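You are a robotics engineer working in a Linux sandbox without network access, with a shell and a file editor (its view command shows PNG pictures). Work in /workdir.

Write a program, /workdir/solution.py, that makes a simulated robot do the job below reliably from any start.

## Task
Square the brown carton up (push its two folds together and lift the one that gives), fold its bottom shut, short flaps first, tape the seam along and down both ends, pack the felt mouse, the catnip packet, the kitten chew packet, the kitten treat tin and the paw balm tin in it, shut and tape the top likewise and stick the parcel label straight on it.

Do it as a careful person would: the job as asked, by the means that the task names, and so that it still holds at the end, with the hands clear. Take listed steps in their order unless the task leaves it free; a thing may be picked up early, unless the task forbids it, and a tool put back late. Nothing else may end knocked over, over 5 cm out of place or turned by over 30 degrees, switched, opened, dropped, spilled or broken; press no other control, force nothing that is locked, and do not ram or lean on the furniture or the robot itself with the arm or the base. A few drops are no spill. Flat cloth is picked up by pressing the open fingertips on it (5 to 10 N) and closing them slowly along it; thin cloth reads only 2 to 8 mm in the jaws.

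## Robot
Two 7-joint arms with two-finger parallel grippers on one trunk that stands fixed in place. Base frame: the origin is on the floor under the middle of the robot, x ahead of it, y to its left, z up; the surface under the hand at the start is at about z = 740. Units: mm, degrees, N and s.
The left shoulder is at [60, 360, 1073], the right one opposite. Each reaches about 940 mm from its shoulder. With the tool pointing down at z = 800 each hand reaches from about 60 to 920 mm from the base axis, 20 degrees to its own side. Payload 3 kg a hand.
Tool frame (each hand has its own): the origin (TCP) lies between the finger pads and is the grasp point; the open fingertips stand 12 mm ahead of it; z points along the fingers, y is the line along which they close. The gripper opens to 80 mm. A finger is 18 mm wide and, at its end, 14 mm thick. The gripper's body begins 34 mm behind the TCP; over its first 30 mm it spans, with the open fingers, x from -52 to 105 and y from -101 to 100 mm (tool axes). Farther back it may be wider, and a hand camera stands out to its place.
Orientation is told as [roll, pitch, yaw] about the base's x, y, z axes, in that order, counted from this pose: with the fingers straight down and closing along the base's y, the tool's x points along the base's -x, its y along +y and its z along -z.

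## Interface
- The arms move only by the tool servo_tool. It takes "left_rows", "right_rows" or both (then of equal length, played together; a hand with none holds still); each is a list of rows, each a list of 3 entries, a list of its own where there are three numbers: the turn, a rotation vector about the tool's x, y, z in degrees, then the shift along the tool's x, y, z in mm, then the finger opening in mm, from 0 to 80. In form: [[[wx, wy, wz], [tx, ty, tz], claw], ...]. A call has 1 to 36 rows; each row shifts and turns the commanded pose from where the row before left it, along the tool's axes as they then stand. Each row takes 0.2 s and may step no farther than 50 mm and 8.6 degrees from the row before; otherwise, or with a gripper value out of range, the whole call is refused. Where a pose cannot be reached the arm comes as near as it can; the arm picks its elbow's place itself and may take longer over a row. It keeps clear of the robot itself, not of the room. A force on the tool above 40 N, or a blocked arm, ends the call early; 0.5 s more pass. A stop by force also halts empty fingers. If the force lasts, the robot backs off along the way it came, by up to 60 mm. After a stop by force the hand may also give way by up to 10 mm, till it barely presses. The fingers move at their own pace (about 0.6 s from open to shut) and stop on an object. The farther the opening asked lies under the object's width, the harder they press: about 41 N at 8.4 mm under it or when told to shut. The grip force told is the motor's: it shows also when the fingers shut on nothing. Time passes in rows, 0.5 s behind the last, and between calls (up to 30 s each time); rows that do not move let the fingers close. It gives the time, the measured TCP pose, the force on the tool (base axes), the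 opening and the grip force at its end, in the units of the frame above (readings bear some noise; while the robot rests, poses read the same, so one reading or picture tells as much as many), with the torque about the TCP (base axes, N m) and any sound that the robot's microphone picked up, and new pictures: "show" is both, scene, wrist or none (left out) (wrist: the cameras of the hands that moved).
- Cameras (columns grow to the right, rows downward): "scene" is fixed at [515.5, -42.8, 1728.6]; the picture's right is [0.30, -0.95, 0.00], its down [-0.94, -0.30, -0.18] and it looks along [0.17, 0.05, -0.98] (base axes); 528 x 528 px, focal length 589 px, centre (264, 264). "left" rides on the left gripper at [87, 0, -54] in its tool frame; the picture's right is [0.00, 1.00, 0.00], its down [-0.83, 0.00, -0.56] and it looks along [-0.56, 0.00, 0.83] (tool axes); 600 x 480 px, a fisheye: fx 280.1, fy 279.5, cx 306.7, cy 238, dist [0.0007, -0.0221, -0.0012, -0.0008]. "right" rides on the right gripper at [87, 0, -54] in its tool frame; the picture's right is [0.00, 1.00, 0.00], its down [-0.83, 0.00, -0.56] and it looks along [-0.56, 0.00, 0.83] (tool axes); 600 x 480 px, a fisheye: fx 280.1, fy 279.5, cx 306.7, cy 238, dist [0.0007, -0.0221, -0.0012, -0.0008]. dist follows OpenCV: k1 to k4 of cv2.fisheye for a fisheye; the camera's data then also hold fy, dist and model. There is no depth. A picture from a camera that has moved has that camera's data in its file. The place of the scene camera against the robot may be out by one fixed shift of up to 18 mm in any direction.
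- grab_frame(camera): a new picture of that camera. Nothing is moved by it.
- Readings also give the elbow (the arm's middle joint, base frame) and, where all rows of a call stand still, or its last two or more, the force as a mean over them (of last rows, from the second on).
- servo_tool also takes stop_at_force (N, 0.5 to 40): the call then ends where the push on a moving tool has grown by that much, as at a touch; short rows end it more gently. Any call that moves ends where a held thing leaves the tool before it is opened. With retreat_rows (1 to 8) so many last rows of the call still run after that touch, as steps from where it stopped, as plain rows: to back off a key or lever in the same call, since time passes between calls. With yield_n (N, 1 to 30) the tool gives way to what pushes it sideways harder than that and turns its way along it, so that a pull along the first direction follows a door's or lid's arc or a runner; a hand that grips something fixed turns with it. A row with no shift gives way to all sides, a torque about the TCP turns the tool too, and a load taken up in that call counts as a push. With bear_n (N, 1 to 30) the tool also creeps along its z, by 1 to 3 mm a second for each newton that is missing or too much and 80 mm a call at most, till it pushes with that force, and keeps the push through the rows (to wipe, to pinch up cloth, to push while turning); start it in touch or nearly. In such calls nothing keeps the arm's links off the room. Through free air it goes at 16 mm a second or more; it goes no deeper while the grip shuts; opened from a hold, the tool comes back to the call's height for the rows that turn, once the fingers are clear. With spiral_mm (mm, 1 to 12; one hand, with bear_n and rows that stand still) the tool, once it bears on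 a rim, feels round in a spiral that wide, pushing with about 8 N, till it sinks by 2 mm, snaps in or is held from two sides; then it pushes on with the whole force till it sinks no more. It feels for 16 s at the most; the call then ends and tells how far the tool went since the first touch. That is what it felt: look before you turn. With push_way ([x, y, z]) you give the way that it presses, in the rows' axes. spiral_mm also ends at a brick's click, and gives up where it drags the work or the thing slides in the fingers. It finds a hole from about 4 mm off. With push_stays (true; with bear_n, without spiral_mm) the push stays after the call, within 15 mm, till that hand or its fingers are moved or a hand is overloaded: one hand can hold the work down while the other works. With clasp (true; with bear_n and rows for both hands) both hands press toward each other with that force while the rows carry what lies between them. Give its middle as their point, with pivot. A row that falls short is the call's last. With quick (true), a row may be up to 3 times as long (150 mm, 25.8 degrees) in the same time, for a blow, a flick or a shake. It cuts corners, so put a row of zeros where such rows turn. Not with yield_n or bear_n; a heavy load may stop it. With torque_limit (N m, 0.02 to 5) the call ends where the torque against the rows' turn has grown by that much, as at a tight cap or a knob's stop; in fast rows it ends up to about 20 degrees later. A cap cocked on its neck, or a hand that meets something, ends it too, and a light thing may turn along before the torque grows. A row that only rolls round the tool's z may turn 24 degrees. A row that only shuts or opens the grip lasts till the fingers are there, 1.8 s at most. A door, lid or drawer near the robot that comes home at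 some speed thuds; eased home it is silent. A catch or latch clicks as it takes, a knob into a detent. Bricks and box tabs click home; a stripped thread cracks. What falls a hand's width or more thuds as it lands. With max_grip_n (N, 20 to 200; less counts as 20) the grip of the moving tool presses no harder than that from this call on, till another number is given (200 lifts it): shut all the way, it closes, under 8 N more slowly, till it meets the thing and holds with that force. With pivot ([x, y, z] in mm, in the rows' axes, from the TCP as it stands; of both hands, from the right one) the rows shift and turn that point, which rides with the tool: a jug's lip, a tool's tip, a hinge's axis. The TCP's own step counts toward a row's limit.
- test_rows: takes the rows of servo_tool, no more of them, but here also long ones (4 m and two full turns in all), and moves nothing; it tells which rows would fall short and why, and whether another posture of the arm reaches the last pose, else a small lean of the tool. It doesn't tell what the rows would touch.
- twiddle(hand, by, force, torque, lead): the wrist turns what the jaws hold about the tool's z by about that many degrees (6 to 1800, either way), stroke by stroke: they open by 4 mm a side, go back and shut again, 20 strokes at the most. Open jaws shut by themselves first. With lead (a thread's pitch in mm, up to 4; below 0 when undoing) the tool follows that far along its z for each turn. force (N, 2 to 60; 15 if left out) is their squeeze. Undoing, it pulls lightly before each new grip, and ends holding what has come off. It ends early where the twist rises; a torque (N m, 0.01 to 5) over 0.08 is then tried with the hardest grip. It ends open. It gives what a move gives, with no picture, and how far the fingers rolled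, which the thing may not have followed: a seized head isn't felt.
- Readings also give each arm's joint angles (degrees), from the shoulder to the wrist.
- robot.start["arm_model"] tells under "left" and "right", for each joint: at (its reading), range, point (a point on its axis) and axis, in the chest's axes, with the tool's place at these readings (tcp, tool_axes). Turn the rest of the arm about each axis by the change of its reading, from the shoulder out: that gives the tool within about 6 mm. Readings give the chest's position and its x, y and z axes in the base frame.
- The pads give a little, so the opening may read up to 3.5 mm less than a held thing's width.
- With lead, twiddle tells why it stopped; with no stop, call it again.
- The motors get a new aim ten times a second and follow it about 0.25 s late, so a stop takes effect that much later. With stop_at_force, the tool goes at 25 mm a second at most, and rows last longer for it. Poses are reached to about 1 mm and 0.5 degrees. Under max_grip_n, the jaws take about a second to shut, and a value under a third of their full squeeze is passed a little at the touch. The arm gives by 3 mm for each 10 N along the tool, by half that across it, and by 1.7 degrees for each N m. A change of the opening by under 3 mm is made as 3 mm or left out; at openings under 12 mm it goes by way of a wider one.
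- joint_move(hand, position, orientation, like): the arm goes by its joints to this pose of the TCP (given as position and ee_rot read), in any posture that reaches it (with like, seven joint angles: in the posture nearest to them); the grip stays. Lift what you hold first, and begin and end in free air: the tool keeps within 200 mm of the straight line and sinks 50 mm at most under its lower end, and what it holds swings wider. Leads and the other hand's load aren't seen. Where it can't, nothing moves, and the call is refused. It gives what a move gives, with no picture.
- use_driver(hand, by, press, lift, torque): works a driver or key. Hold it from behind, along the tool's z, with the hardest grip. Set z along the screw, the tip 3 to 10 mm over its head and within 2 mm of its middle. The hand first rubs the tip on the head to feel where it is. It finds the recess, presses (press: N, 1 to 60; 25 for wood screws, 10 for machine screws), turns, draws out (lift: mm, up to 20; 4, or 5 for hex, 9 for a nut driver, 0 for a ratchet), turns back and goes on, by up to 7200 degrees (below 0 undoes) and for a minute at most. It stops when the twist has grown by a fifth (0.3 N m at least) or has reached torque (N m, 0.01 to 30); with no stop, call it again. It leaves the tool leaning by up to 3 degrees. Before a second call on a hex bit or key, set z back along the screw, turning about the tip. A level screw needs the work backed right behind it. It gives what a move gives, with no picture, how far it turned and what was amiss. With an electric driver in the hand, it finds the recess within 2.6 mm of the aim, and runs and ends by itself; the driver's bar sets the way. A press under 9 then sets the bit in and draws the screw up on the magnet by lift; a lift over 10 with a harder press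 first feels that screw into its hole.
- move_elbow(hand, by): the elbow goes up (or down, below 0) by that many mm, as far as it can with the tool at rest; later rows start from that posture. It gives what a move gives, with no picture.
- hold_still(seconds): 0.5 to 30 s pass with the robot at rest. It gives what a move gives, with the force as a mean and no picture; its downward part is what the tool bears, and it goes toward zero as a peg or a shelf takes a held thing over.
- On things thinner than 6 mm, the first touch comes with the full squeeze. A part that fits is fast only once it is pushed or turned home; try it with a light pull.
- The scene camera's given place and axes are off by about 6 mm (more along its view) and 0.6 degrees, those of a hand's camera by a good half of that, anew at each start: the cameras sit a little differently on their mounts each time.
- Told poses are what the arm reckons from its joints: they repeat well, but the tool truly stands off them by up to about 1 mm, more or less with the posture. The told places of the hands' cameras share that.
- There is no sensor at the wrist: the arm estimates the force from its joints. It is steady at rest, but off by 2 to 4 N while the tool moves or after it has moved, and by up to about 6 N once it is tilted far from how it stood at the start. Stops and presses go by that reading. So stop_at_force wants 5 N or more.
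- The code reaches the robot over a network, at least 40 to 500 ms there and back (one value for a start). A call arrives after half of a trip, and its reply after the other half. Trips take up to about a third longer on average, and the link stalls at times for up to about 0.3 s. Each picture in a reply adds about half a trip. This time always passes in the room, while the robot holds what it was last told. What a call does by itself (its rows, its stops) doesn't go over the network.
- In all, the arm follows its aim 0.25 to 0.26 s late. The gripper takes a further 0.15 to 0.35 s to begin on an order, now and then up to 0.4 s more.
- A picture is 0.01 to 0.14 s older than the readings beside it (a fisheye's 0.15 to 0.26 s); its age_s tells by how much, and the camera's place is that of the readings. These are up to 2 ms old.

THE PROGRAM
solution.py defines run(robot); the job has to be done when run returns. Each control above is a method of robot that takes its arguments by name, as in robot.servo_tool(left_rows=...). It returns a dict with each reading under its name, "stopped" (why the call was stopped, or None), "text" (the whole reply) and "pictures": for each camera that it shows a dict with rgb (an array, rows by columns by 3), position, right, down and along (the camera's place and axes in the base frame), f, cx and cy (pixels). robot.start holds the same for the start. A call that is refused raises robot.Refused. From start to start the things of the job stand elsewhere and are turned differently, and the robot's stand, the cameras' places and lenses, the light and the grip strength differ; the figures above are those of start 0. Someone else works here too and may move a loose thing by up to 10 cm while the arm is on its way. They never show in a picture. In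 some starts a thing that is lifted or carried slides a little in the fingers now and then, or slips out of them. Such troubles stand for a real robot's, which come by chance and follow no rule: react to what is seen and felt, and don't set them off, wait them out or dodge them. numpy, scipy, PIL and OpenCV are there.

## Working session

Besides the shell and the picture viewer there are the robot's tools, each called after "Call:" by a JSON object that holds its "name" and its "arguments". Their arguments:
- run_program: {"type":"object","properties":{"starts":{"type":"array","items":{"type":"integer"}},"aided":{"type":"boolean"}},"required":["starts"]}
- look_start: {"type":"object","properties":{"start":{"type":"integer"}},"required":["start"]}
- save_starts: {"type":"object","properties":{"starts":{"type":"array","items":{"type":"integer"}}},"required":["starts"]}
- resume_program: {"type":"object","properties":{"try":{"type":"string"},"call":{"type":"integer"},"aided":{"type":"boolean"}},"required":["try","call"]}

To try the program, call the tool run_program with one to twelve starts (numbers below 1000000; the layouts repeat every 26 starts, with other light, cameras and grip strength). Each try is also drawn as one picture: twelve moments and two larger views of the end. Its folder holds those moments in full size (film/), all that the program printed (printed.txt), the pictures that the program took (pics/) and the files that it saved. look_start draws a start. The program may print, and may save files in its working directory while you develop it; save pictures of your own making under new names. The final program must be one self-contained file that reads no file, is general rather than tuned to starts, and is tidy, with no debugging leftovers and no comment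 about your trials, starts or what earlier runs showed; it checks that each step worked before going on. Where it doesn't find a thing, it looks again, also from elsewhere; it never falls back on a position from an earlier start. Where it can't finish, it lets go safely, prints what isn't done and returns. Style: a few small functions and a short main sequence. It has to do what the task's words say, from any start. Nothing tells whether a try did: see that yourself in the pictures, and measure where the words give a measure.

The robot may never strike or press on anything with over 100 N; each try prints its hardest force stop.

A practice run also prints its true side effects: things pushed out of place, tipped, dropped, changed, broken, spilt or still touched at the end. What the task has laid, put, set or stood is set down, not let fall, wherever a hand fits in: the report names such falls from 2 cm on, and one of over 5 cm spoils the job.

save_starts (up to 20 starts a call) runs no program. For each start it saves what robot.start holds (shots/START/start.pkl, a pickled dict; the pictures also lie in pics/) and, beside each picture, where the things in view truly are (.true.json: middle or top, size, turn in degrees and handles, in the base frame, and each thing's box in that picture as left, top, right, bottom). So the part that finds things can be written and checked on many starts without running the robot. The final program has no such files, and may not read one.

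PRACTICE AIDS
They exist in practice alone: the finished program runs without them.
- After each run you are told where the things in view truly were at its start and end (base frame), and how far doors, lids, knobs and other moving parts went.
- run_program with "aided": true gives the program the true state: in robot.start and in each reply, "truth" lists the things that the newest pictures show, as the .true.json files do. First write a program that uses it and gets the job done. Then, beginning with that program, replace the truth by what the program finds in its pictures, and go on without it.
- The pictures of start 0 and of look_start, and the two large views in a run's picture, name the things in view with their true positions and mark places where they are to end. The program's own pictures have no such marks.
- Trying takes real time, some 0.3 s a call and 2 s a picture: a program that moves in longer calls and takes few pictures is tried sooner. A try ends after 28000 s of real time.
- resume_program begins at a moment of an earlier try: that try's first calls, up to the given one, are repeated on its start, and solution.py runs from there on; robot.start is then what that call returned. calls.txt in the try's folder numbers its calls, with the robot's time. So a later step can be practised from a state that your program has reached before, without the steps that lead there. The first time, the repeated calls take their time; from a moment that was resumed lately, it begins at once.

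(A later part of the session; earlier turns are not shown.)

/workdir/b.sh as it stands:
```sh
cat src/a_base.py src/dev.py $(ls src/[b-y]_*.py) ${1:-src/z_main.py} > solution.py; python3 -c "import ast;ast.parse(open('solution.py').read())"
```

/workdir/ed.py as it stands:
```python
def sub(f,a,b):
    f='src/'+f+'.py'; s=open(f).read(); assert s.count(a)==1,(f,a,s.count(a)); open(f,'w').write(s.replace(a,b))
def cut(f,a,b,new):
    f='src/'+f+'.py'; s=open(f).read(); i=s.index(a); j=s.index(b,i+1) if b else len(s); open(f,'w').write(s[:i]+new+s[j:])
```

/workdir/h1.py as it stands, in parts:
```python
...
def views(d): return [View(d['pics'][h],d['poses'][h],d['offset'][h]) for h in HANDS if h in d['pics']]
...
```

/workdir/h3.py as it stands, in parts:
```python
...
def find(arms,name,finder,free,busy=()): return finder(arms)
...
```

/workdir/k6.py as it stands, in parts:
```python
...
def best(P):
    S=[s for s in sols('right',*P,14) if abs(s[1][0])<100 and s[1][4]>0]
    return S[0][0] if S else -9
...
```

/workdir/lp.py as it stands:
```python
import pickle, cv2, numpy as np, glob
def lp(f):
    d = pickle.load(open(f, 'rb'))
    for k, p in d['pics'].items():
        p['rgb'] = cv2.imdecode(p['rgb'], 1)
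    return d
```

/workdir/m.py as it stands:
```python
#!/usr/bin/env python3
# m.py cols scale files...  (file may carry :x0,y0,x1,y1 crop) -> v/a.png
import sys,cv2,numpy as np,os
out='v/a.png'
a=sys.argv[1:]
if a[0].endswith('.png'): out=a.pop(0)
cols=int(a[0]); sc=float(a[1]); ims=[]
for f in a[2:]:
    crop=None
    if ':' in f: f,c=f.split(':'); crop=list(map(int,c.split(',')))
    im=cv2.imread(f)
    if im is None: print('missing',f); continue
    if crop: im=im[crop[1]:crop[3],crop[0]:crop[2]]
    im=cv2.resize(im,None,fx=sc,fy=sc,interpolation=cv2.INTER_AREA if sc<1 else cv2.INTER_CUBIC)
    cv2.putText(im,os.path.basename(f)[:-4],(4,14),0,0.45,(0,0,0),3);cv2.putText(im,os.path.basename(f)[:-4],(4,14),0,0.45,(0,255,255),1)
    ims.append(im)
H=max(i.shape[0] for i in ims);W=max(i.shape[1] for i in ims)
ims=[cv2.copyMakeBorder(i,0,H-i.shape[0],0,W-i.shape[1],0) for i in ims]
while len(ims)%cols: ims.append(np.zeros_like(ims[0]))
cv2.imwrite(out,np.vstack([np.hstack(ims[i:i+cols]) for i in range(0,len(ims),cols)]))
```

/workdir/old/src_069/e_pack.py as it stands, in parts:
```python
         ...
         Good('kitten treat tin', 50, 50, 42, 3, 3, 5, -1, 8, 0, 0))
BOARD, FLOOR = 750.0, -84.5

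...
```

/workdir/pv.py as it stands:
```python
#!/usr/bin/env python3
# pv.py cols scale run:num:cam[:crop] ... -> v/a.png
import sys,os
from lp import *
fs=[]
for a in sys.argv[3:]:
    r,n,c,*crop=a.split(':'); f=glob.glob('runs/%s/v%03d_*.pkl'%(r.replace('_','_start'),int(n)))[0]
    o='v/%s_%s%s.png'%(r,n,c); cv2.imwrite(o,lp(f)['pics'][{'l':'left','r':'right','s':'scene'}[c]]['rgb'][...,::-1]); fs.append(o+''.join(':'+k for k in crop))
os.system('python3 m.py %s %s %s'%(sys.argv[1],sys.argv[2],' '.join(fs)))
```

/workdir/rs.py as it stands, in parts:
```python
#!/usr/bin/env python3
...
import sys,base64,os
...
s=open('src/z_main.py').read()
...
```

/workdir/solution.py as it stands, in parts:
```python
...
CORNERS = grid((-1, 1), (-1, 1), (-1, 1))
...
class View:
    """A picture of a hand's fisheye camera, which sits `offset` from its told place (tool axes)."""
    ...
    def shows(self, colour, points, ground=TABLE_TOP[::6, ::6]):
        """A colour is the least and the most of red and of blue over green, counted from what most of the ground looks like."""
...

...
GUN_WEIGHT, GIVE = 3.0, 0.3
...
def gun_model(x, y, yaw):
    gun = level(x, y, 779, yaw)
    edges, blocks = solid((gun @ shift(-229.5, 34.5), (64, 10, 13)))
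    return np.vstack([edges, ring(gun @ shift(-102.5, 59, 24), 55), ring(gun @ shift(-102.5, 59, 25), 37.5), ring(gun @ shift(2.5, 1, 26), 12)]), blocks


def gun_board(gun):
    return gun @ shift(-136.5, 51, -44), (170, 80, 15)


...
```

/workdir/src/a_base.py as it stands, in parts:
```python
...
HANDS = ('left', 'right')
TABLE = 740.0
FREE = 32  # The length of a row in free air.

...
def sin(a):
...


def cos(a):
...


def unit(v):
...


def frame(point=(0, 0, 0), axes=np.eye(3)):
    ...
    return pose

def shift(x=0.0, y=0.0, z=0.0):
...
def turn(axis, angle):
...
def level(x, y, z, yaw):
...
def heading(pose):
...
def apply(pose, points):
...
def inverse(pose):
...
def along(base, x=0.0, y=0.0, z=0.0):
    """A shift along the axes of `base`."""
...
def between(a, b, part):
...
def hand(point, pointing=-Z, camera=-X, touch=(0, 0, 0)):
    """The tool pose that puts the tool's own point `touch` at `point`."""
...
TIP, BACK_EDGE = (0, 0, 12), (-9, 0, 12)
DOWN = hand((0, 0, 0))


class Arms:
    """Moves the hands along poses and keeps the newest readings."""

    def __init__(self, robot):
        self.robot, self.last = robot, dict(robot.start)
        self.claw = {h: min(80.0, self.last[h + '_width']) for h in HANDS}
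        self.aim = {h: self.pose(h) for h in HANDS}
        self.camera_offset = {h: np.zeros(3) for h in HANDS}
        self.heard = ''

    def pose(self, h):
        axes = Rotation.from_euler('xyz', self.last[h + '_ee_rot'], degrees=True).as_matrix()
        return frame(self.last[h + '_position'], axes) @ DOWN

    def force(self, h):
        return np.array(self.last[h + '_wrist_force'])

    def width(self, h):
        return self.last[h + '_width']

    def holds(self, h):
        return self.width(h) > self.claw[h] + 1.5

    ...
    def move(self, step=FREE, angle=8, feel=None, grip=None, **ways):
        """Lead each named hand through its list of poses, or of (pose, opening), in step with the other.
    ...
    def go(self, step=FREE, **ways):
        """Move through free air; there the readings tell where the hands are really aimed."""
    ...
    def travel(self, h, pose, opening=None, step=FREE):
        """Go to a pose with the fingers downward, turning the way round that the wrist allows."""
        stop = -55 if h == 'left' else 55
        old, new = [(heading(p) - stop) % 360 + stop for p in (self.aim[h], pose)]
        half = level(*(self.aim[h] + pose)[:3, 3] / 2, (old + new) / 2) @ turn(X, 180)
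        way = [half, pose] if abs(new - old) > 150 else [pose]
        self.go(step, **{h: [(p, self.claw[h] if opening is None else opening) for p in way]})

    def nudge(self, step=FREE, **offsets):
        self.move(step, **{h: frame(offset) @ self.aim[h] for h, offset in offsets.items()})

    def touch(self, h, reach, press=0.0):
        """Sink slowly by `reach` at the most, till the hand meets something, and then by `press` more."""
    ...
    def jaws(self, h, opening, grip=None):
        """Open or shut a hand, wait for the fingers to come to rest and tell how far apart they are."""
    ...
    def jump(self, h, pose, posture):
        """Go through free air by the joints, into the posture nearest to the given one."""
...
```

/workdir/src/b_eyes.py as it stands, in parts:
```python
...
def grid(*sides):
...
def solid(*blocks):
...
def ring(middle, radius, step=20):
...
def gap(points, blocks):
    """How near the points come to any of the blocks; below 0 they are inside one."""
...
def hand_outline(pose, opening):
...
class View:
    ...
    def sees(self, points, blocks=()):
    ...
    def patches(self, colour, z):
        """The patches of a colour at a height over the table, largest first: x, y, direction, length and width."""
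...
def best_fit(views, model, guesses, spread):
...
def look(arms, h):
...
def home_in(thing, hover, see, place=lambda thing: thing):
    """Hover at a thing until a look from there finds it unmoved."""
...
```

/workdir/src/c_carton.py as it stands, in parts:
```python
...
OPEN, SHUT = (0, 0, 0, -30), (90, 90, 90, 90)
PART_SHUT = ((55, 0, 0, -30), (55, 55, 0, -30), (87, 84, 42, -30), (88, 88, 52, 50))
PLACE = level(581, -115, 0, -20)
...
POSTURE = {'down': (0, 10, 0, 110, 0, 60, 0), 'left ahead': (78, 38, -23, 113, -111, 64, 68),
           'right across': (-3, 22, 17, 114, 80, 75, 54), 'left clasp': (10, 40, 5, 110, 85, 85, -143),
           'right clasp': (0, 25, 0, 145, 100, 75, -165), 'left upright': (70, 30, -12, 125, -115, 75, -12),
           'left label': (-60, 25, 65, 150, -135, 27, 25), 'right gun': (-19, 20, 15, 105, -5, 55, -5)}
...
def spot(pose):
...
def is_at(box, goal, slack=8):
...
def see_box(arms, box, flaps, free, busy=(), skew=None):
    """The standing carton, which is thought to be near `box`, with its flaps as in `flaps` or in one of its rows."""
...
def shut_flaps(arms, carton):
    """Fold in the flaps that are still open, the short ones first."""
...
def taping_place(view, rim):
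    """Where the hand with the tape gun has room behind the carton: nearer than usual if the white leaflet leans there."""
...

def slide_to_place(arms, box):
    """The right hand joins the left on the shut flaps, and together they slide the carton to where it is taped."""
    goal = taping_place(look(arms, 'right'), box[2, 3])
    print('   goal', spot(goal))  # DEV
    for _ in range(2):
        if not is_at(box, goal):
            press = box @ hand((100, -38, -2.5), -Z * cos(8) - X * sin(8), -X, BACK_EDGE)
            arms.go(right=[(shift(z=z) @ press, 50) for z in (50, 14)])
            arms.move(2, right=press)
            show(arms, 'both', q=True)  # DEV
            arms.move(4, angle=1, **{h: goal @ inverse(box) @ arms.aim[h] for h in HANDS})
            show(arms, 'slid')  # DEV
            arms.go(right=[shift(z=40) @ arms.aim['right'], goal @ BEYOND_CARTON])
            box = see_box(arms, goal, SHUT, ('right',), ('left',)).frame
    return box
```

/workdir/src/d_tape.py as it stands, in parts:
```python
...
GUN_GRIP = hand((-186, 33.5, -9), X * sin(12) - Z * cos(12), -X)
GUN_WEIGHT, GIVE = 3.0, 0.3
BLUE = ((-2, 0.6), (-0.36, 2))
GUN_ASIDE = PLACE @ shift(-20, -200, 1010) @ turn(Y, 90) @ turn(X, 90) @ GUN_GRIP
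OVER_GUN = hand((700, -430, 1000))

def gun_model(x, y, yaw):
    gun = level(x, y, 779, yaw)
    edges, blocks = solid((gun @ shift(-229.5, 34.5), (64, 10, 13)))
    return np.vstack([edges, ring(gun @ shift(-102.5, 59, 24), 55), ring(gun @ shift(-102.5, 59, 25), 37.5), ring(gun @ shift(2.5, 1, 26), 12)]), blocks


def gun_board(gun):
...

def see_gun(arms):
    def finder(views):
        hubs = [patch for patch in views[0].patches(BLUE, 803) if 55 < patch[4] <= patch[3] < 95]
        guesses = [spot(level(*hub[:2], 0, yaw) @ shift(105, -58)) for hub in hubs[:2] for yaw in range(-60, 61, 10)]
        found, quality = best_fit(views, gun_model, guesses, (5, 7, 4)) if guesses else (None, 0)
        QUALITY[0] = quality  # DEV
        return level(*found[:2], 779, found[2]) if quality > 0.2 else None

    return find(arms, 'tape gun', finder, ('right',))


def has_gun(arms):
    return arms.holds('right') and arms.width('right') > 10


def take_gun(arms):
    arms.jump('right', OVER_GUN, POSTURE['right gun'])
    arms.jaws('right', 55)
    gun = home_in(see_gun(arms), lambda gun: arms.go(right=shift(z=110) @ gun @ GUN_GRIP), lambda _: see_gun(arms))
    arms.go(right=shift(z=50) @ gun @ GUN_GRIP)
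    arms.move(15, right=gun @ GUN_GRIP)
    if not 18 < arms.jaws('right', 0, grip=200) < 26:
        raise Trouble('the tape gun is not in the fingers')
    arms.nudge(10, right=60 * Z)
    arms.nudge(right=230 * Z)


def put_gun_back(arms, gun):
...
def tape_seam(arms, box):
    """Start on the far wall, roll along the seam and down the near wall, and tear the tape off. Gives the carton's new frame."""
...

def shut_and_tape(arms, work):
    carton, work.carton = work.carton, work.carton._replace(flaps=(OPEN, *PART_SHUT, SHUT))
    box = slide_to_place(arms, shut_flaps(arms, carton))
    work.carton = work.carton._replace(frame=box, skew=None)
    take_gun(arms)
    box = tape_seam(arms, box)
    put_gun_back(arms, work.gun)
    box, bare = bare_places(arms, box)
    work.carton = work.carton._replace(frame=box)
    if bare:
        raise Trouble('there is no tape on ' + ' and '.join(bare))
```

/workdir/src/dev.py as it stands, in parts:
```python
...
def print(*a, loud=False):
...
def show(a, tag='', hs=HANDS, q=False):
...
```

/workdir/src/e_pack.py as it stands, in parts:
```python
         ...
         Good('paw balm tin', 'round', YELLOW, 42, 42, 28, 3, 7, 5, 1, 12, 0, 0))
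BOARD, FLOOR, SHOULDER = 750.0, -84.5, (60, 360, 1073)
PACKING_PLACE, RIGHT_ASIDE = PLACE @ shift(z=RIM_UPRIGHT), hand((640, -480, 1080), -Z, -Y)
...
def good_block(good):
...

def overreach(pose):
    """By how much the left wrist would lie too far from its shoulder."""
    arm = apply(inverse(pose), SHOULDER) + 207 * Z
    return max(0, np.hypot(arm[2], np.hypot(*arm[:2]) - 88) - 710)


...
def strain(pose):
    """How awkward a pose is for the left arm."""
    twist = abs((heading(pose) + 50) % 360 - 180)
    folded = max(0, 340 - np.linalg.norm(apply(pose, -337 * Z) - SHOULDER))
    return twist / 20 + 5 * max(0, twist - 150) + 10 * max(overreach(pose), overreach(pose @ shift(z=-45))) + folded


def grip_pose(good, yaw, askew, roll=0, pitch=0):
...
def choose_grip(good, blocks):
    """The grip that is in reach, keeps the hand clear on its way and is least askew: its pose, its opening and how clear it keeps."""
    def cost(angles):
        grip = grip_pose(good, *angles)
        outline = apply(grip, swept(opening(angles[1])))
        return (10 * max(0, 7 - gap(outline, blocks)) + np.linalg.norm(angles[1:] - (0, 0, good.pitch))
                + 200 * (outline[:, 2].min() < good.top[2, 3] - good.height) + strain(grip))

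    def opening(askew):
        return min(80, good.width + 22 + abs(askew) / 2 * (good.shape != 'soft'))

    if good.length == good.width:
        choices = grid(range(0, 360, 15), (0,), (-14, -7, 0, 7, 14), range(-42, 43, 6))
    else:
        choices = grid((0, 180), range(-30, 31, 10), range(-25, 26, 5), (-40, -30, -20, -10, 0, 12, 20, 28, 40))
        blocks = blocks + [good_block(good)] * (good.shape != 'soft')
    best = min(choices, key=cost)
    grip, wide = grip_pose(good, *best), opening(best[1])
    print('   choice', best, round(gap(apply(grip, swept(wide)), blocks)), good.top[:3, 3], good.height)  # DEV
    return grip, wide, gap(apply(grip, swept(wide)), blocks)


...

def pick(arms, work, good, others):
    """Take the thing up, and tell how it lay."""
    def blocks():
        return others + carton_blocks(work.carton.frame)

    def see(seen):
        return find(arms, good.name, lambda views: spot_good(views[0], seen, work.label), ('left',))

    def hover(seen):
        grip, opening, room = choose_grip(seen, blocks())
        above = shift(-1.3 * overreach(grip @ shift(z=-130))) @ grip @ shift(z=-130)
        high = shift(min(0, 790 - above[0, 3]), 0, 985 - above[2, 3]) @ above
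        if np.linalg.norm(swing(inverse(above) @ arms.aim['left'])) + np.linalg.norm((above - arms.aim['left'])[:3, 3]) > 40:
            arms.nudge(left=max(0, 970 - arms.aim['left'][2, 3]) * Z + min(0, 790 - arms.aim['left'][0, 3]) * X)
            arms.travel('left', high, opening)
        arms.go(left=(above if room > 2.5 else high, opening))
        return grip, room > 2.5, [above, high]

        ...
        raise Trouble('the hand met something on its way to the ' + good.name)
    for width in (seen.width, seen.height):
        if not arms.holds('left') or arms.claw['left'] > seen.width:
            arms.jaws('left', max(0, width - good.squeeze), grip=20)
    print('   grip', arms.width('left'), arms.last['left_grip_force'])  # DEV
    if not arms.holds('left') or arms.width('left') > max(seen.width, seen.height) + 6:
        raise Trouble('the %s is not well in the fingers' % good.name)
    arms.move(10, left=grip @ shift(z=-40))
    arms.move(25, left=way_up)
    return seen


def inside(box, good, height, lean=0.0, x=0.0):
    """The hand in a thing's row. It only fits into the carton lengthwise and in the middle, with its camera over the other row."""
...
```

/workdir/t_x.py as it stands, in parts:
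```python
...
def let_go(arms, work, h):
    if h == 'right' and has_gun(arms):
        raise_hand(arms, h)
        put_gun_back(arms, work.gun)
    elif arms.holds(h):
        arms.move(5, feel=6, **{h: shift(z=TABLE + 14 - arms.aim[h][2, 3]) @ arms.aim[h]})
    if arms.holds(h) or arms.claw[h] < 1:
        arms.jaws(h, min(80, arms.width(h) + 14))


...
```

```bash
cd /workdir && cat > e1.py <<'E'
from ed import *
sub('a_base',"TABLE = 740.0\n","SHOULDER = {'left': np.array([60, 360, 1073]), 'right': np.array([60, -360, 1073])}\nTABLE = 740.0\n")
sub('a_base','''DOWN = hand((0, 0, 0))

''','''DOWN = hand((0, 0, 0))


def overreach(h, pose):
    """By how much the wrist would lie too far from its shoulder for comfort. Stretched out, the arm gets 9 mm farther."""
    arm = apply(inverse(pose), SHOULDER[h]) + 207 * Z
    return max(0, np.hypot(arm[2], np.hypot(*arm[:2]) - 88) - 710)


def inward(h, pose):
    return unit((SHOULDER[h] - pose[:3, 3]) * (1, 1, 0))


def within_reach(h, pose, stretch=0):
    return frame(1.1 * max(0, overreach(h, pose) - stretch) * inward(h, pose)) @ pose


def way_round(h, start, goal):
    """The poses that lead a hand to a goal with its fingers downward, turning the way round that the wrist allows."""
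    stop = -55 if h == 'left' else 55
    old, new = [(heading(pose) - stop) % 360 + stop for pose in (start, goal)]
    half = level(*(start + goal)[:3, 3] / 2, (old + new) / 2) @ turn(X, 180)
    return [half, goal] if abs(new - old) > 150 else [goal]

''')
cut('a_base','''        """Go to a pose with the fingers downward''','''    def nudge''','''        self.go(step, **{h: [(p, self.claw[h] if opening is None else opening) for p in way_round(h, self.aim[h], pose)]})

''')
sub('e_pack',"BOARD, FLOOR, SHOULDER = 750.0, -84.5, (60, 360, 1073)","BOARD, FLOOR = 750.0, -84.5")
cut('e_pack',"def overreach(pose)","@cache","")
sub('e_pack',"-337 * Z) - SHOULDER))","-337 * Z) - SHOULDER['left']))")
sub('e_pack',"10 * max(overreach(pose), overreach(pose @ shift(z=-45)))","10 * max(overreach('left', pose @ shift(z=-back)) for back in (0, 45))")
sub('e_pack',"grip, wide = grip_pose(good, *best), opening(best[1])","grip, wide = within_reach('left', grip_pose(good, *best), 7), opening(best[1])")
sub('e_pack',"above = shift(-1.3 * overreach(grip @ shift(z=-130))) @ grip @ shift(z=-130)","above = within_reach('left', grip @ shift(z=-130))")
sub('e_pack',"    arms.move(25, left=way_up)\n","    arms.move(25, left=low_way(seen, grip, work.carton.frame, blocks()) or way_up)\n")
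sub('e_pack',"def pick(arms,",'''def low_way(good, grip, box, blocks):
    """A clear way over the carton that only rises beside it, as a hard thing that falls from high up tumbles far."""
    def beside(height):
        return along(box, y=195 - 30 * good.row) @ inside(box, good, height)

    middle, half = good_block(good)
    outline = np.vstack([hand_outline(frame(), good.width), apply(inverse(grip) @ middle, grid((-1, 0, 1), (-1, 1), (-1,)) * half)])
    for back in (60, 85, 110, 130) if good.shape != 'soft' else ():
        start = grip @ shift(z=-back)
        way = [start, *way_round('left', start, beside((start - box)[2, 3])), beside(130), inside(box, good, 150)]
        poses = [between(a, b, part) for a, b in zip(way, way[1:]) for part in np.linspace(0, 1, 16)]
        if all(gap(apply(pose, outline), blocks) > 10 and not overreach('left', pose) for pose in poses):
            print('   low way', back)  # DEV
            return way
    return []


def pick(arms,''')
cut('d_tape',"def gun_model(","    edges, blocks = solid((gun","def gun_model(z, x, y, yaw):\n    gun = level(x, y, z, yaw)\n")
cut('d_tape',"def see_gun(","def has_gun",'''def see_gun(arms, home=None):
    """The gun on its board or, once its home there is known, on the table."""
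    def finder(views):
        hub = next((patch[:2] for patch in views[0].patches(BLUE, 800) if 55 < patch[4] <= patch[3] < 95), None)
        if hub is None:
            return None
        z = 779 if home is None or gap([(*hub, TABLE)], [gun_board(home)]) < 0 else 769
        guesses = [spot(level(*hub, 0, yaw) @ frame(-HUB)) for yaw in range(-180, 180, 10)]
        (x, y, yaw), quality = best_fit(views, partial(gun_model, z), guesses, (5, 7, 4))
        QUALITY[0] = quality  # DEV
        return level(x, y, z, yaw) if quality > 0.2 else None

    return find(arms, 'tape gun', finder, ('right',))


''')
sub('d_tape',"GUN_WEIGHT, GIVE = 3.0, 0.3\n","HUB = np.array([-102.5, 59, 25])\nGUN_WEIGHT, GIVE = 3.0, 0.3\n")
sub('d_tape',"ring(gun @ shift(-102.5, 59, 24), 55), ring(gun @ shift(-102.5, 59, 25), 37.5)","ring(gun @ frame(HUB - Z), 55), ring(gun @ frame(HUB), 37.5)")
cut('d_tape',"def take_gun(","    if not 18 <",'''def draw_gun_near(arms, gun):
    """Press on the hub of a gun that lies out of reach, leaning no more than need be, and slide it nearer."""
    def on_hub(point):
        poses = [hand(point, -Z * cos(lean) - way * sin(lean), -way, BACK_EDGE) for lean in range(4, 45, 4)]
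        return min(poses, key=partial(overreach, 'right'))

    way = inward('right', gun @ GUN_GRIP)
    start, end = [on_hub(apply(gun, HUB) + far * way) for far in (0, overreach('right', gun @ GUN_GRIP) + 15)]
    arms.travel('right', frame(70 * way + 200 * Z) @ start, 44)
    arms.go(20, right=shift(z=20) @ start)
    arms.touch('right', 40, 3)
    show(arms, 'on hub %s' % start[:3, 3], ('right',), q=True)  # DEV
    arms.move(4, right=shift(z=(arms.aim['right'] - start)[2, 3]) @ end)
    show(arms, 'drawn', ('right',), q=True)  # DEV
    arms.nudge(right=200 * Z)
    arms.travel('right', OVER_GUN, 55)


def take_gun(arms, home):
    def hover(gun):
        above = shift(z=110) @ gun @ GUN_GRIP
        if arms.aim['right'][2, 3] > above[2, 3] + 50:
            arms.travel('right', shift(z=100) @ above)
        arms.go(right=above)

    arms.jump('right', OVER_GUN, POSTURE['right gun'])
    arms.jaws('right', 55)
    gun = see_gun(arms, home)
    for _ in range(3):
        if overreach('right', gun @ GUN_GRIP):
            draw_gun_near(arms, gun)
            gun = see_gun(arms, home)
    gun = home_in(gun, hover, lambda _: see_gun(arms, home))
    arms.go(right=shift(z=50) @ gun @ GUN_GRIP)
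    arms.move(15, right=gun @ GUN_GRIP)
''')
sub('d_tape',"    take_gun(arms)\n","    take_gun(arms, work.gun)\n")
E
python3 e1.py; grep -n "inward" src/*.py | cut -c1-110; N=1 python3 rs.py 103_74 114
```

```text
src/a_base.py:96:def inward(h, pose):
src/a_base.py:101:    return frame(1.1 * max(0, overreach(h, pose) - stretch) * inward(h, pose)) @ pose
src/c_carton.py:2:# Its flaps come in the order near, far, right, left, and their angles count inward.
src/c_carton.py:299:def flap_edge(crease, inward, angle, reach=FLAP):
src/c_carton.py:301:    return crease + reach * (Z * cos(angle) + inward * sin(angle)) + CARD / 2 * (Z * sin(a
src/d_tape.py:45:    way = inward('right', gun @ GUN_GRIP)
```

Call:
{"name": "resume_program", "arguments": {"try": "103_start74", "call": 114, "aided": true}}

```text
start 74: the program ran to its end; ended at 876 s after 297 calls; force stops 0; side effects: none; picture: runs/104_start74/film.png
truly, at the start (base frame, mm): brown carton middle [678.0, -39.0, 742.0], turned -86.0 degrees; felt mouse middle [711.0, 123.0, 762.0], turned 0.0 degrees; brown carton inside top [639.0, -42.0, 828.0], turned -86.0 degrees; catnip packet middle [886.0, 263.0, 766.0], turned -88.0 degrees; kitten chew packet middle [802.0, 265.0, 767.0], turned -93.0 degrees; kitten treat tin middle [886.0, 143.0, 771.0], turned -90.0 degrees; paw balm tin middle [806.0, 165.0, 764.0], turned -90.0 degrees; parcel label middle [633.0, 247.0, 825.0], turned -90.0 degrees; label feeder middle [659.0, 247.0, 787.0], turned -90.0 degrees; brown carton back bottom flap middle [601.0, -215.0, 752.0], turned to 0.1 degrees (shut 90.0, open 0.0); goods board middle [750.0, 205.0, 745.0], turned -90.0 degrees; tea towel middle [500.0, 652.0, 882.0], its own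 corners [[333.0, 765.0, 880.0], [335.0, 761.0, 882.0], [342.0, 762.0, 883.0], [346.0, 762.0, 886.0]], 27% lying open; brown carton right bottom flap middle [606.0, -239.0, 745.0], turned to -0.1 degrees (shut 90.0, open 0.0); brown carton front bottom flap middle [590.0, -45.0, 742.0], turned to 0.0 degrees (shut 90.0, open 0.0); brown carton left bottom flap middle [592.0, -20.0, 749.0], turned to 0.1 degrees (shut 90.0, open 0.0); brown carton back wall middle [689.0, -209.0, 752.0], turned to 178.0 degrees (shut 90.0, open 0.0)
truly, at the end (base frame, mm): brown carton middle [512.0, -181.0, 871.0], turned -20.0 degrees; felt mouse middle [711.0, 123.0, 762.0], turned 0.0 degrees; brown carton inside top [542.0, -99.0, 911.0], turned -20.0 degrees; catnip packet middle [886.0, 263.0, 766.0], turned -88.0 degrees; kitten chew packet middle [802.0, 265.0, 767.0], turned -93.0 degrees; kitten treat tin middle [886.0, 143.0, 771.0], turned -90.0 degrees; paw balm tin middle [806.0, 165.0, 764.0], turned -90.0 degrees; parcel label middle [633.0, 247.0, 825.0], turned -90.0 degrees; brown carton front bottom flap middle [524.0, -149.0, 944.0], turned to 52.2 degrees (shut 90.0, open 0.0); brown carton right bottom flap middle [606.0, -123.0, 915.0], turned to 87.5 degrees (shut 90.0, open 0.0); brown carton right wall middle [647.0, -138.0, 871.0], turned to 89.9 degrees (shut 90.0, open 0.0); label feeder middle [659.0, 247.0, 787.0], turned -90.0 degrees; brown carton back bottom flap middle [560.0, -50.0, 944.0], turned to 52.2 degrees (shut 90.0, open 0.0); tea towel middle [500.0, 652.0, 882.0], its own corners [[333.0, 765.0, 880.0], [335.0, 761.0, 882.0], [342.0, 762.0, 883.0], [346.0, 762.0, 886.0]], 27% lying open; brown carton left bottom flap middle [477.0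, -75.0, 915.0], turned to 87.5 degrees (shut 90.0, open 0.0); tape gun board middle [718.0, -467.0, 745.0], turned -93.0 degrees
truly, parts that move: brown carton back bottom flap turns from 90 (shut) to 0 (open) degrees: 0.1 at the start, -35.3 to 90.3 on the way, 52.2 at the end; brown carton right bottom flap turns from 90 (shut) to 0 (open) degrees: -0.1 at the start, -0.1 to 90.6 on the way, 87.5 at the end; brown carton front bottom flap turns from 90 (shut) to 0 (open) degrees: 0 at the start, -1.5 to 90.3 on the way, 52.2 at the end; brown carton left bottom flap turns from 90 (shut) to 0 (open) degrees: 0.1 at the start, 0.1 to 90.6 on the way, 87.5 at the end; brown carton back wall turns from 90 (shut) to 0 (open) degrees: 178 at the start, 55.9 to 178 on the way, 90.1 at the end; brown carton right wall turns from 90 (shut) to 0 (open) degrees: 2 at the start, 2 to 124.1 on the way, 89.9 at the end; brown carton left wall turns from 90 (shut) to 0 (open) degrees: 2 at the start, 2 to 124.1 on the way, 89.9 at the end; brown carton right top flap turns from 90 (shut) to 0 (open) degrees: -0.1 at the start, -0.1 to 0.2 on the way, 0.1 at the end
FAILED #55 t=416 the tape gun cannot be found | find:453 < see_gun:926 < <lambda>:965 < home_in:460 < take_gun:965 < shut_and_tape:1075
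FAILED #99 t=499 the tape gun cannot be found | find:453 < see_gun:926 < <lambda>:965 < home_in:460 < take_gun:965 < shut_and_tape:1075
FAILED #137 t=572 the tape gun cannot be found | find:453 < see_gun:926 < <lambda>:965 < home_in:460 < take_gun:965 < shut_and_tape:1075
FAILED #175 t=646 the tape gun cannot be found | find:453 < see_gun:926 < <lambda>:965 < home_in:460 < take_gun:965 < shut_and_tape:1075
FAILED #213 t=720 the tape gun cannot be found | find:453 < see_gun:926 < <lambda>:965 < home_in:460 < take_gun:965 < shut_and_tape:1075
FAILED #251 t=791 the tape gun cannot be found | find:453 < see_gun:926 < <lambda>:965 < home_in:460 < take_gun:965 < shut_and_tape:1075
FAILED #289 t=862 the tape gun cannot be found | find:453 < see_gun:926 < <lambda>:965 < home_in:460 < take_gun:965 < shut_and_tape:1075
Not done: shut and tape its bottom.
```

```bash
cd /workdir && grep -E "gun|hub|drawn|FAILED|NOTE|tight" runs/104_*/log.txt | head -24 | cut -c1-170
```

```text
SEE 6 #23 t=311 tape gun [ 817.2 -267.6 -110. ] q0.23 err  
   #26 NOTE the right forearm leant on something, up to 44 N
   #26 NOTE stopped in row 19 (right hand): the arm was blocked (forearm on something outside); the commanded pose is now the measured one
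   #27 NOTE the right forearm leant on something, up to 11 N
on hub [ 909.8 -190.7  808.8] #27 t=326 r[ 916.7 -194.5  818.9] F[ 0.4 -0.4 -0.4] w44 q[  -6   78   34   47  -42   34 -171]
   #28 NOTE the right forearm leant on something, up to 16 N
drawn #28 t=334 r[ 781.9 -230.2  814.1] F[-0.6  1.7 -0.5] w44 q[ -17   57   36   82  -38   50 -167]
SEE 7 #31 t=342 tape gun [ 796.9 -234.4 -128.3] q0.24 err  
   #34 NOTE the right forearm leant on something, up to 44 N
   #34 NOTE stopped in row 20 (right hand): the arm was blocked (forearm on something outside); the commanded pose is now the measured one
   #35 NOTE the right forearm leant on something, up to 13 N
on hub [ 909.  -190.   808.8] #35 t=358 r[ 916.1 -194.8  817.6] F[-0.6  0.1  0.4] w44 q[  -6   77   33   48  -42   33 -170]
   #36 NOTE the right forearm leant on something, up to 16 N
drawn #37 t=368 r[ 749.2 -236.3  812.2] F[-0.1  1.2  0.4] w44 q[ -20   52   36   91  -38   46 -165]
SEE 8 #40 t=376 tape gun [ 816.9 -267.6 -109.8] q0.24 err  
on hub [ 909.4 -190.5  808.8] #44 t=391 r[ 908.8 -190.4  809.2] F[-0.8  1.2  4.3] w44 q[  -6   77   34   49  -43   34 -170]
drawn #45 t=398 r[ 782.5 -228.2  806.9] F[1.5 0.  6.6] w44 q[ -17   58   36   81  -39   49 -168]
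SEE 9 #48 t=406 tape gun [ 839.3 -115.9   97. ] q0.30 err  
SEE 10 #51 t=412 tape gun None q0.00 err  
SEE 11 #53 t=414 tape gun None q0.00 err  
SEE 12 #55 t=416 tape gun None q0.00 err  
FAILED #55 t=416 the tape gun cannot be found | find:453 < see_gun:926 < <lambda>:965 < home_in:460 < take_gun:965 < shut_and_tape:1075
While trying to shut and tape its bottom: the tape gun cannot be found.
   #60 NOTE right hand out of reach, approached as far as the arm can: row 1 (row 1: the arm is stretched; short by 7.0 mm and 0.0 degrees)
```

```bash
cd /workdir; python3 pv.py 2 0.9 104_74:9:r 104_74:10:r && cat > k41.py <<'E'
from lp import *
import solution as S
for n in (9,10,11,12):
    d=lp(glob.glob('runs/104_start74/v%03d*'%n)[0]); v=S.View(d['pics']['right'],d['poses']['right'],d['offset']['right'])
    print(d['poses']['right'][:3,3],np.round(v.patches(S.BLUE,800)[:3]).tolist())
E
python3 k41.py
```

```text
[ 700.8 -430.3  998.5] [[809.0, -354.0, -83.0, 119.0, 40.0], [790.0, -231.0, -45.0, 66.0, 66.0]]
[ 828.3 -304.8  869.6] [[832.0, -353.0, -84.0, 99.0, 16.0]]
[ 798.2 -304.8  908.4] [[828.0, -351.0, -84.0, 103.0, 17.0]]
[ 858.1 -304.7  940. ] [[834.0, -351.0, -84.0, 107.0, 17.0]]
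```

View /workdir/v/a.png

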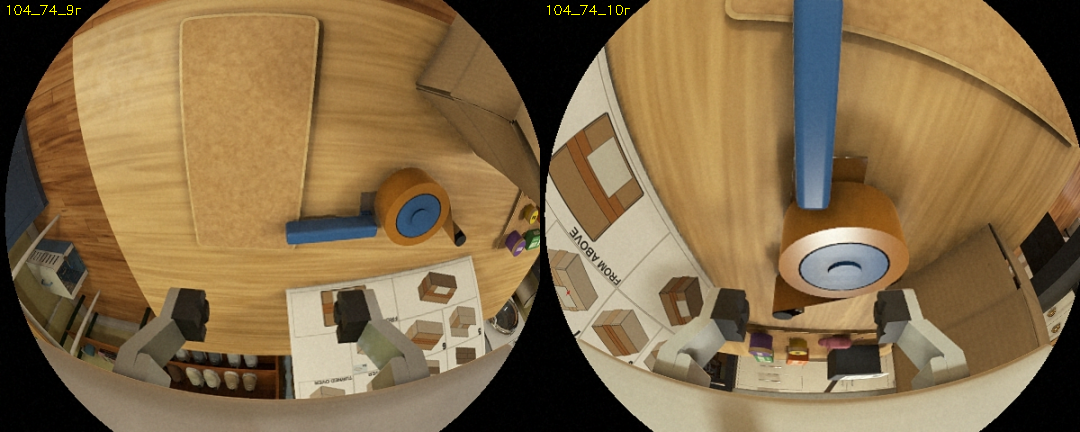

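```bash
cd /workdir && cat > e1.py <<'E'
from ed import *
cut('d_tape',"def see_gun(","def has_gun",'''def spot_gun(view, home, near):
    """The gun on its board or, once its home there is known, on the table. Its hub and its handle are blue."""
    def blueness(gun):
        return view.shows(BLUE, apply(gun, blue_parts)).mean()

    blue_parts = np.vstack([HUB + CORNERS * (22, 22, 0), HANDLE + grid(range(-56, 57, 16), (0,), (13,))])
    guns = [level(*patch[:2], GUN_ON_BOARD, yaw) @ shift(*-part[:2])
            for patch in view.patches(BLUE, 795)[:3] for part in (HUB, HANDLE) for yaw in range(-180, 180, 10)]
    guns = near + sorted(guns, key=blueness, reverse=True)[:10]
    if not guns:
        return None
    z = GUN_ON_BOARD - 10 * (home is not None and gap([apply(guns[0], HUB) - 64 * Z], [gun_board(home)]) > 0)
    (x, y, yaw), quality = best_fit([view], partial(gun_model, z), map(spot, guns), (5, 7, 4))
    QUALITY[0] = quality  # DEV
    return level(x, y, z, yaw) if quality > 0.2 and blueness(level(x, y, z, yaw)) > 0.25 else None


def see_gun(arms, home=None, *near):
    return find(arms, 'tape gun', lambda views: spot_gun(views[0], home, list(near)), ('right',))


''')
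sub('d_tape',"HUB = np.array([-102.5, 59, 25])\nGUN_WEIGHT, GIVE = 3.0, 0.3","HUB, HANDLE = np.array([(-102.5, 59, 25), (-229.5, 34.5, 0)])\nGUN_ON_BOARD, GUN_WEIGHT, GIVE = 779.0, 3.0, 0.3")
sub('d_tape',"gun @ shift(-229.5, 34.5)","gun @ frame(HANDLE)")
sub('d_tape',"def gun_board(gun):",'''def gun_board(gun):''')
E
python3 e1.py; sh b.sh; cat > k43.py <<'E'
from lp import *
import solution as S, time
out=[]
for f in sorted(glob.glob('runs/103_start7[4-9]/v*gun.pkl')+glob.glob('runs/100_start*/v*gun.pkl')+glob.glob('runs/104*/v00*gun.pkl')+glob.glob('runs/104*/v01[0-2]*gun.pkl')+glob.glob('runs/103_start74/v022*')):
    if 'start74/v0' in f and int(f.split('/v')[1][:3])>30: continue
    d=lp(f); v=S.View(d['pics']['right'],d['poses']['right'],d['offset']['right'])
    home=S.level(856,-517,779,0) if 'start74' in f else None
    t=time.time(); g=S.spot_gun(v,home,[]); t=time.time()-t
    if 'start74' in f or g is None or np.abs(np.array(S.spot(g))-d['found']).max()>2.5: print(f[5:],g is not None and np.round([*S.spot(g),g[2,3]]),d['found'],'q%.2f t%.1f'%(S.QUALITY[0],t))
    out.append(S.QUALITY[0])
print(len(out),min(out))
E
python3 k43.py | cut -c1-140
```

```text
100_start68/v017_gun.pkl False [ 859.8 -497.1   -4.6] q0.19 t0.2
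100_start71/v016_gun.pkl [ 859. -528.  -13.  779.] [ 869.5 -515.5   -4.8] q0.22 t0.3
100_start71/v071_gun.pkl [ 860. -528.  -13.  779.] [ 872.1 -513.3   -3.9] q0.21 t0.2
103_start74/v002_gun.pkl [ 855. -519.    0.  779.] [ 855.2 -518.2    0.2] q0.30 t0.3
103_start74/v015_gun.pkl [ 855. -517.    0.  779.] [ 855.3 -518.7   -0. ] q0.30 t0.3
103_start74/v016_gun.pkl [ 856. -517.    0.  779.] [ 856.7 -516.9    0.3] q0.33 t0.2
103_start74/v022_carton.pkl [936. -77. 106. 769.] [ 580.5 -113.2  -19.6    2.6   88.6   91.5   86.9   88.4] q0.27 t0.3
103_start74/v023_gun.pkl [935. -75. 106. 769.] None q0.23 t0.3
103_start74/v024_gun.pkl [940. -75. 105. 769.] None q0.24 t0.3
103_start74/v025_gun.pkl [937. -76. 106. 769.] None q0.26 t0.3
103_start79/v002_gun.pkl [ 830. -398.    6.  779.] [ 828.9 -401.3    4. ] q0.29 t0.2
103_start79/v015_gun.pkl [ 841. -351.   29.  779.] [ 829.4 -400.     5. ] q0.25 t0.2
103_start79/v016_gun.pkl [ 836. -387.   11.  779.] [ 831.7 -398.9    5.2] q0.20 t0.2
104_start74/v006_gun.pkl [936. -75. 106. 769.] [ 817.2 -267.6 -110. ] q0.24 t0.3
104_start74/v007_gun.pkl [941. -74. 105. 769.] [ 796.9 -234.4 -128.3] q0.24 t0.2
104_start74/v008_gun.pkl [934. -75. 107. 769.] [ 816.9 -267.6 -109.8] q0.24 t0.2
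104_start74/v009_gun.pkl [ 844. -116.   96.  769.] [ 839.3 -115.9   97. ] q0.31 t0.2
104_start74/v010_gun.pkl False None q0.08 t0.2
104_start74/v011_gun.pkl [ 818. -584.  -84.  779.] None q0.26 t0.2
104_start74/v012_gun.pkl [ 822. -583.  -84.  779.] None q0.27 t0.2
60 0.08180596904590101
```

```bash
cd /workdir && cat > e1.py <<'E'
from ed import *
cut('d_tape',"    guns = [level(*patch","    if not guns",'''    guns = [level(*patch[:2], GUN_ON_BOARD, yaw) @ shift(*-part[:2]) for part in (HUB, HANDLE)
            for patch in view.patches(BLUE, GUN_ON_BOARD + part[2])[:3] for yaw in range(-180, 180, 4)]
    guns = near + sorted((gun for gun in guns if view.sees(apply(gun, HUB))), key=blueness, reverse=True)[:30]
''')
E
python3 e1.py; sh b.sh; sed -i "s#glob.glob('runs/100_start\*/v\*gun.pkl')#glob.glob('runs/100_start*/v*gun.pkl')+glob.glob('runs/103_start8*/v*gun.pkl')+glob.glob('runs/09[38]*/v*gun.pkl')#" k43.py; python3 k43.py | cut -c1-140
```

```text
098_start64/v014_gun.pkl [ 860. -560.   -6.  779.] [ 859.  -563.4   -6.3] q0.30 t0.6
100_start71/v002_gun.pkl [ 870. -515.   -5.  779.] [ 868.9 -517.5   -5.3] q0.33 t0.6
103_start74/v002_gun.pkl [ 854. -519.   -0.  779.] [ 855.2 -518.2    0.2] q0.30 t0.6
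103_start74/v015_gun.pkl [ 855. -519.    0.  779.] [ 855.3 -518.7   -0. ] q0.31 t0.6
103_start74/v016_gun.pkl [ 856. -517.    0.  779.] [ 856.7 -516.9    0.3] q0.32 t0.6
103_start74/v022_carton.pkl [937. -76. 106. 769.] [ 580.5 -113.2  -19.6    2.6   88.6   91.5   86.9   88.4] q0.27 t0.6
103_start74/v023_gun.pkl [934. -76. 107. 769.] None q0.23 t0.6
103_start74/v024_gun.pkl [936. -75. 106. 769.] None q0.25 t0.6
103_start74/v025_gun.pkl [938. -74. 106. 769.] None q0.26 t0.6
103_start79/v002_gun.pkl [ 830. -398.    5.  779.] [ 828.9 -401.3    4. ] q0.29 t0.6
103_start82/v002_gun.pkl [ 809. -474.    8.  779.] [ 810.5 -471.4    9.4] q0.31 t0.6
104_start74/v006_gun.pkl [934. -76. 106. 769.] [ 817.2 -267.6 -110. ] q0.23 t0.6
104_start74/v007_gun.pkl [935. -74. 107. 769.] [ 796.9 -234.4 -128.3] q0.24 t0.6
104_start74/v008_gun.pkl [937. -75. 106. 769.] [ 816.9 -267.6 -109.8] q0.24 t0.6
104_start74/v009_gun.pkl [ 841. -116.   97.  769.] [ 839.3 -115.9   97. ] q0.31 t0.6
104_start74/v010_gun.pkl [ 839. -115.   96.  769.] None q0.33 t0.5
104_start74/v011_gun.pkl [ 839. -115.   96.  769.] None q0.30 t0.5
104_start74/v012_gun.pkl [ 839. -115.   97.  769.] None q0.31 t0.5
165 0.22699257479128673
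```

```bash
cd /workdir && cat > e1.py <<'E'
from ed import *
sub('a_base',"def inward(h, pose)","def to_shoulder(h, pose)")
sub('a_base',"* inward(h, pose)","* to_shoulder(h, pose)")
sub('d_tape',"way = inward('right'","way = to_shoulder('right'")
sub('d_tape',"    arms.travel('right', OVER_GUN, 55)\n","    arms.travel('right', OVER_GUN)\n")
cut('d_tape',"def see_gun(","def has_gun",'''def see_gun(arms, home=None, near=()):
    return find(arms, 'tape gun', lambda views: spot_gun(views[0], home, list(near)), ('right',))


def seek_gun(arms, home):
    arms.jump('right', OVER_GUN, POSTURE['right gun'])
    arms.jaws('right', 55)
    return see_gun(arms, home)


''')
sub('d_tape',"def take_gun(arms, home):","def take_gun(arms, gun, home):")
cut('d_tape',"    arms.jump('right', OVER_GUN, POSTURE['right gun'])\n    arms.jaws('right', 55)\n    gun = see_gun","    arms.go(right=shift(z=50) @ gun","    gun = home_in(gun, hover, lambda gun: see_gun(arms, home, [gun]))\n")
cut('d_tape',"def shut_and_tape(","    put_gun_back(arms, work.gun)",'''def shut_and_tape(arms, work):
    carton, work.carton = work.carton, work.carton._replace(flaps=(OPEN, *PART_SHUT, SHUT))
    work.carton = work.carton._replace(frame=shut_flaps(arms, carton), skew=None)
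    place = taping_place(look(arms, 'right'), carton.frame[2, 3])
    print('   goal', spot(place))  # DEV
    slide_carton(arms, work, place)
    gun = seek_gun(arms, work.gun)
    if overreach('right', gun @ GUN_GRIP):
        slide_carton(arms, work, PLACE @ shift(-40, 40, place[2, 3]))  # This makes room for the stretched arm.
        draw_gun_near(arms, gun)
        slide_carton(arms, work, place)
        gun = seek_gun(arms, work.gun)
    take_gun(arms, gun, work.gun)
    box = tape_seam(arms, work.carton.frame)
''')
cut('c_carton',"def slide_to_place(","        if not is_at(box, goal)",'''def slide_carton(arms, work, goal):
    """The right hand joins the left on the shut flaps, and together they slide the carton."""
    for _ in range(2):
        box = work.carton.frame
''')
sub('c_carton',"            box = see_box(arms, goal, SHUT, ('right',), ('left',)).frame\n    return box\n","            work.carton = work.carton._replace(frame=see_box(arms, goal, SHUT, ('right',), ('left',)).frame)\n")
E
python3 e1.py; N=1 python3 rs.py 103_74 114
```

```text
(no output)
```

Call:
{"name": "resume_program", "arguments": {"try": "103_start74", "call": 114, "aided": true}}

```text
start 74: the program ran to its end; ended at 761 s after 233 calls; force stops 0; side effects: none; picture: runs/105_start74/film.png
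truly, at the start (base frame, mm): brown carton middle [678.0, -39.0, 742.0], turned -86.0 degrees; felt mouse middle [711.0, 123.0, 762.0], turned 0.0 degrees; brown carton inside top [639.0, -42.0, 828.0], turned -86.0 degrees; catnip packet middle [886.0, 263.0, 766.0], turned -88.0 degrees; kitten chew packet middle [802.0, 265.0, 767.0], turned -93.0 degrees; kitten treat tin middle [886.0, 143.0, 771.0], turned -90.0 degrees; paw balm tin middle [806.0, 165.0, 764.0], turned -90.0 degrees; parcel label middle [633.0, 247.0, 825.0], turned -90.0 degrees; label feeder middle [659.0, 247.0, 787.0], turned -90.0 degrees; brown carton back bottom flap middle [601.0, -215.0, 752.0], turned to 0.1 degrees (shut 90.0, open 0.0); goods board middle [750.0, 205.0, 745.0], turned -90.0 degrees; tea towel middle [500.0, 652.0, 882.0], its own corners [[333.0, 765.0, 880.0], [335.0, 761.0, 882.0], [342.0, 762.0, 883.0], [346.0, 762.0, 886.0]], 27% lying open; brown carton right bottom flap middle [606.0, -239.0, 745.0], turned to -0.1 degrees (shut 90.0, open 0.0); brown carton front bottom flap middle [590.0, -45.0, 742.0], turned to 0.0 degrees (shut 90.0, open 0.0); brown carton left bottom flap middle [592.0, -20.0, 749.0], turned to 0.1 degrees (shut 90.0, open 0.0); brown carton back wall middle [689.0, -209.0, 752.0], turned to 178.0 degrees (shut 90.0, open 0.0)
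truly, at the end (base frame, mm): brown carton middle [600.0, -211.0, 871.0], turned -19.0 degrees; felt mouse middle [711.0, 123.0, 762.0], turned 0.0 degrees; brown carton inside top [628.0, -129.0, 911.0], turned -19.0 degrees; catnip packet middle [886.0, 263.0, 766.0], turned -88.0 degrees; kitten chew packet middle [802.0, 265.0, 767.0], turned -93.0 degrees; kitten treat tin middle [886.0, 143.0, 771.0], turned -90.0 degrees; paw balm tin middle [806.0, 165.0, 764.0], turned -90.0 degrees; parcel label middle [633.0, 247.0, 825.0], turned -90.0 degrees; brown carton front bottom flap middle [614.0, -170.0, 917.0], turned to 90.3 degrees (shut 90.0, open 0.0); brown carton right bottom flap middle [696.0, -150.0, 913.0], turned to 90.0 degrees (shut 90.0, open 0.0); brown carton left bottom flap middle [565.0, -109.0, 913.0], turned to 90.0 degrees (shut 90.0, open 0.0); brown carton right wall middle [736.0, -165.0, 871.0], turned to 88.0 degrees (shut 90.0, open 0.0); label feeder middle [659.0, 247.0, 787.0], turned -90.0 degrees; brown carton back bottom flap middle [647.0, -89.0, 917.0], turned to 90.3 degrees (shut 90.0, open 0.0); blue tape gun middle [713.0, -467.0, 779.0], turned 0.0 degrees; brown carton front top flap middle [600.0, -210.0, 783.0], turned to 0.9 degrees (shut 90.0, open 0.0)
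truly, parts that move: brown carton back bottom flap turns from 90 (shut) to 0 (open) degrees: 0.1 at the start, 0.1 to 90.3 on the way, 90.3 at the end; brown carton right bottom flap turns from 90 (shut) to 0 (open) degrees: -0.1 at the start, -0.1 to 90 on the way, 90 at the end; brown carton front bottom flap turns from 90 (shut) to 0 (open) degrees: 0 at the start, 0 to 90.3 on the way, 90.3 at the end; brown carton left bottom flap turns from 90 (shut) to 0 (open) degrees: 0.1 at the start, 0.1 to 90 on the way, 90 at the end; brown carton back wall turns from 90 (shut) to 0 (open) degrees: 178 at the start, 92 to 178 on the way, 92 at the end; brown carton right wall turns from 90 (shut) to 0 (open) degrees: 88 at the start, 87.8 to 88 on the way, 88 at the end; brown carton front top flap turns from 90 (shut) to 0 (open) degrees: 0.6 at the start, -1.5 to 9.5 on the way, 0.9 at the end; brown carton left wall turns from 90 (shut) to 0 (open) degrees: 88 at the start, 87.7 to 88 on the way, 88 at the end
FAILED #47 t=378 a pose was out of reach | move:171 < go:176 < travel:181 < hover:965 < home_in:459 < take_gun:968 < shut_and_tape:1086
FAILED #116 t=530 a pose was out of reach | move:171 < go:176 < tape_seam:1028 < shut_and_tape:1087
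The parcel is done.
```

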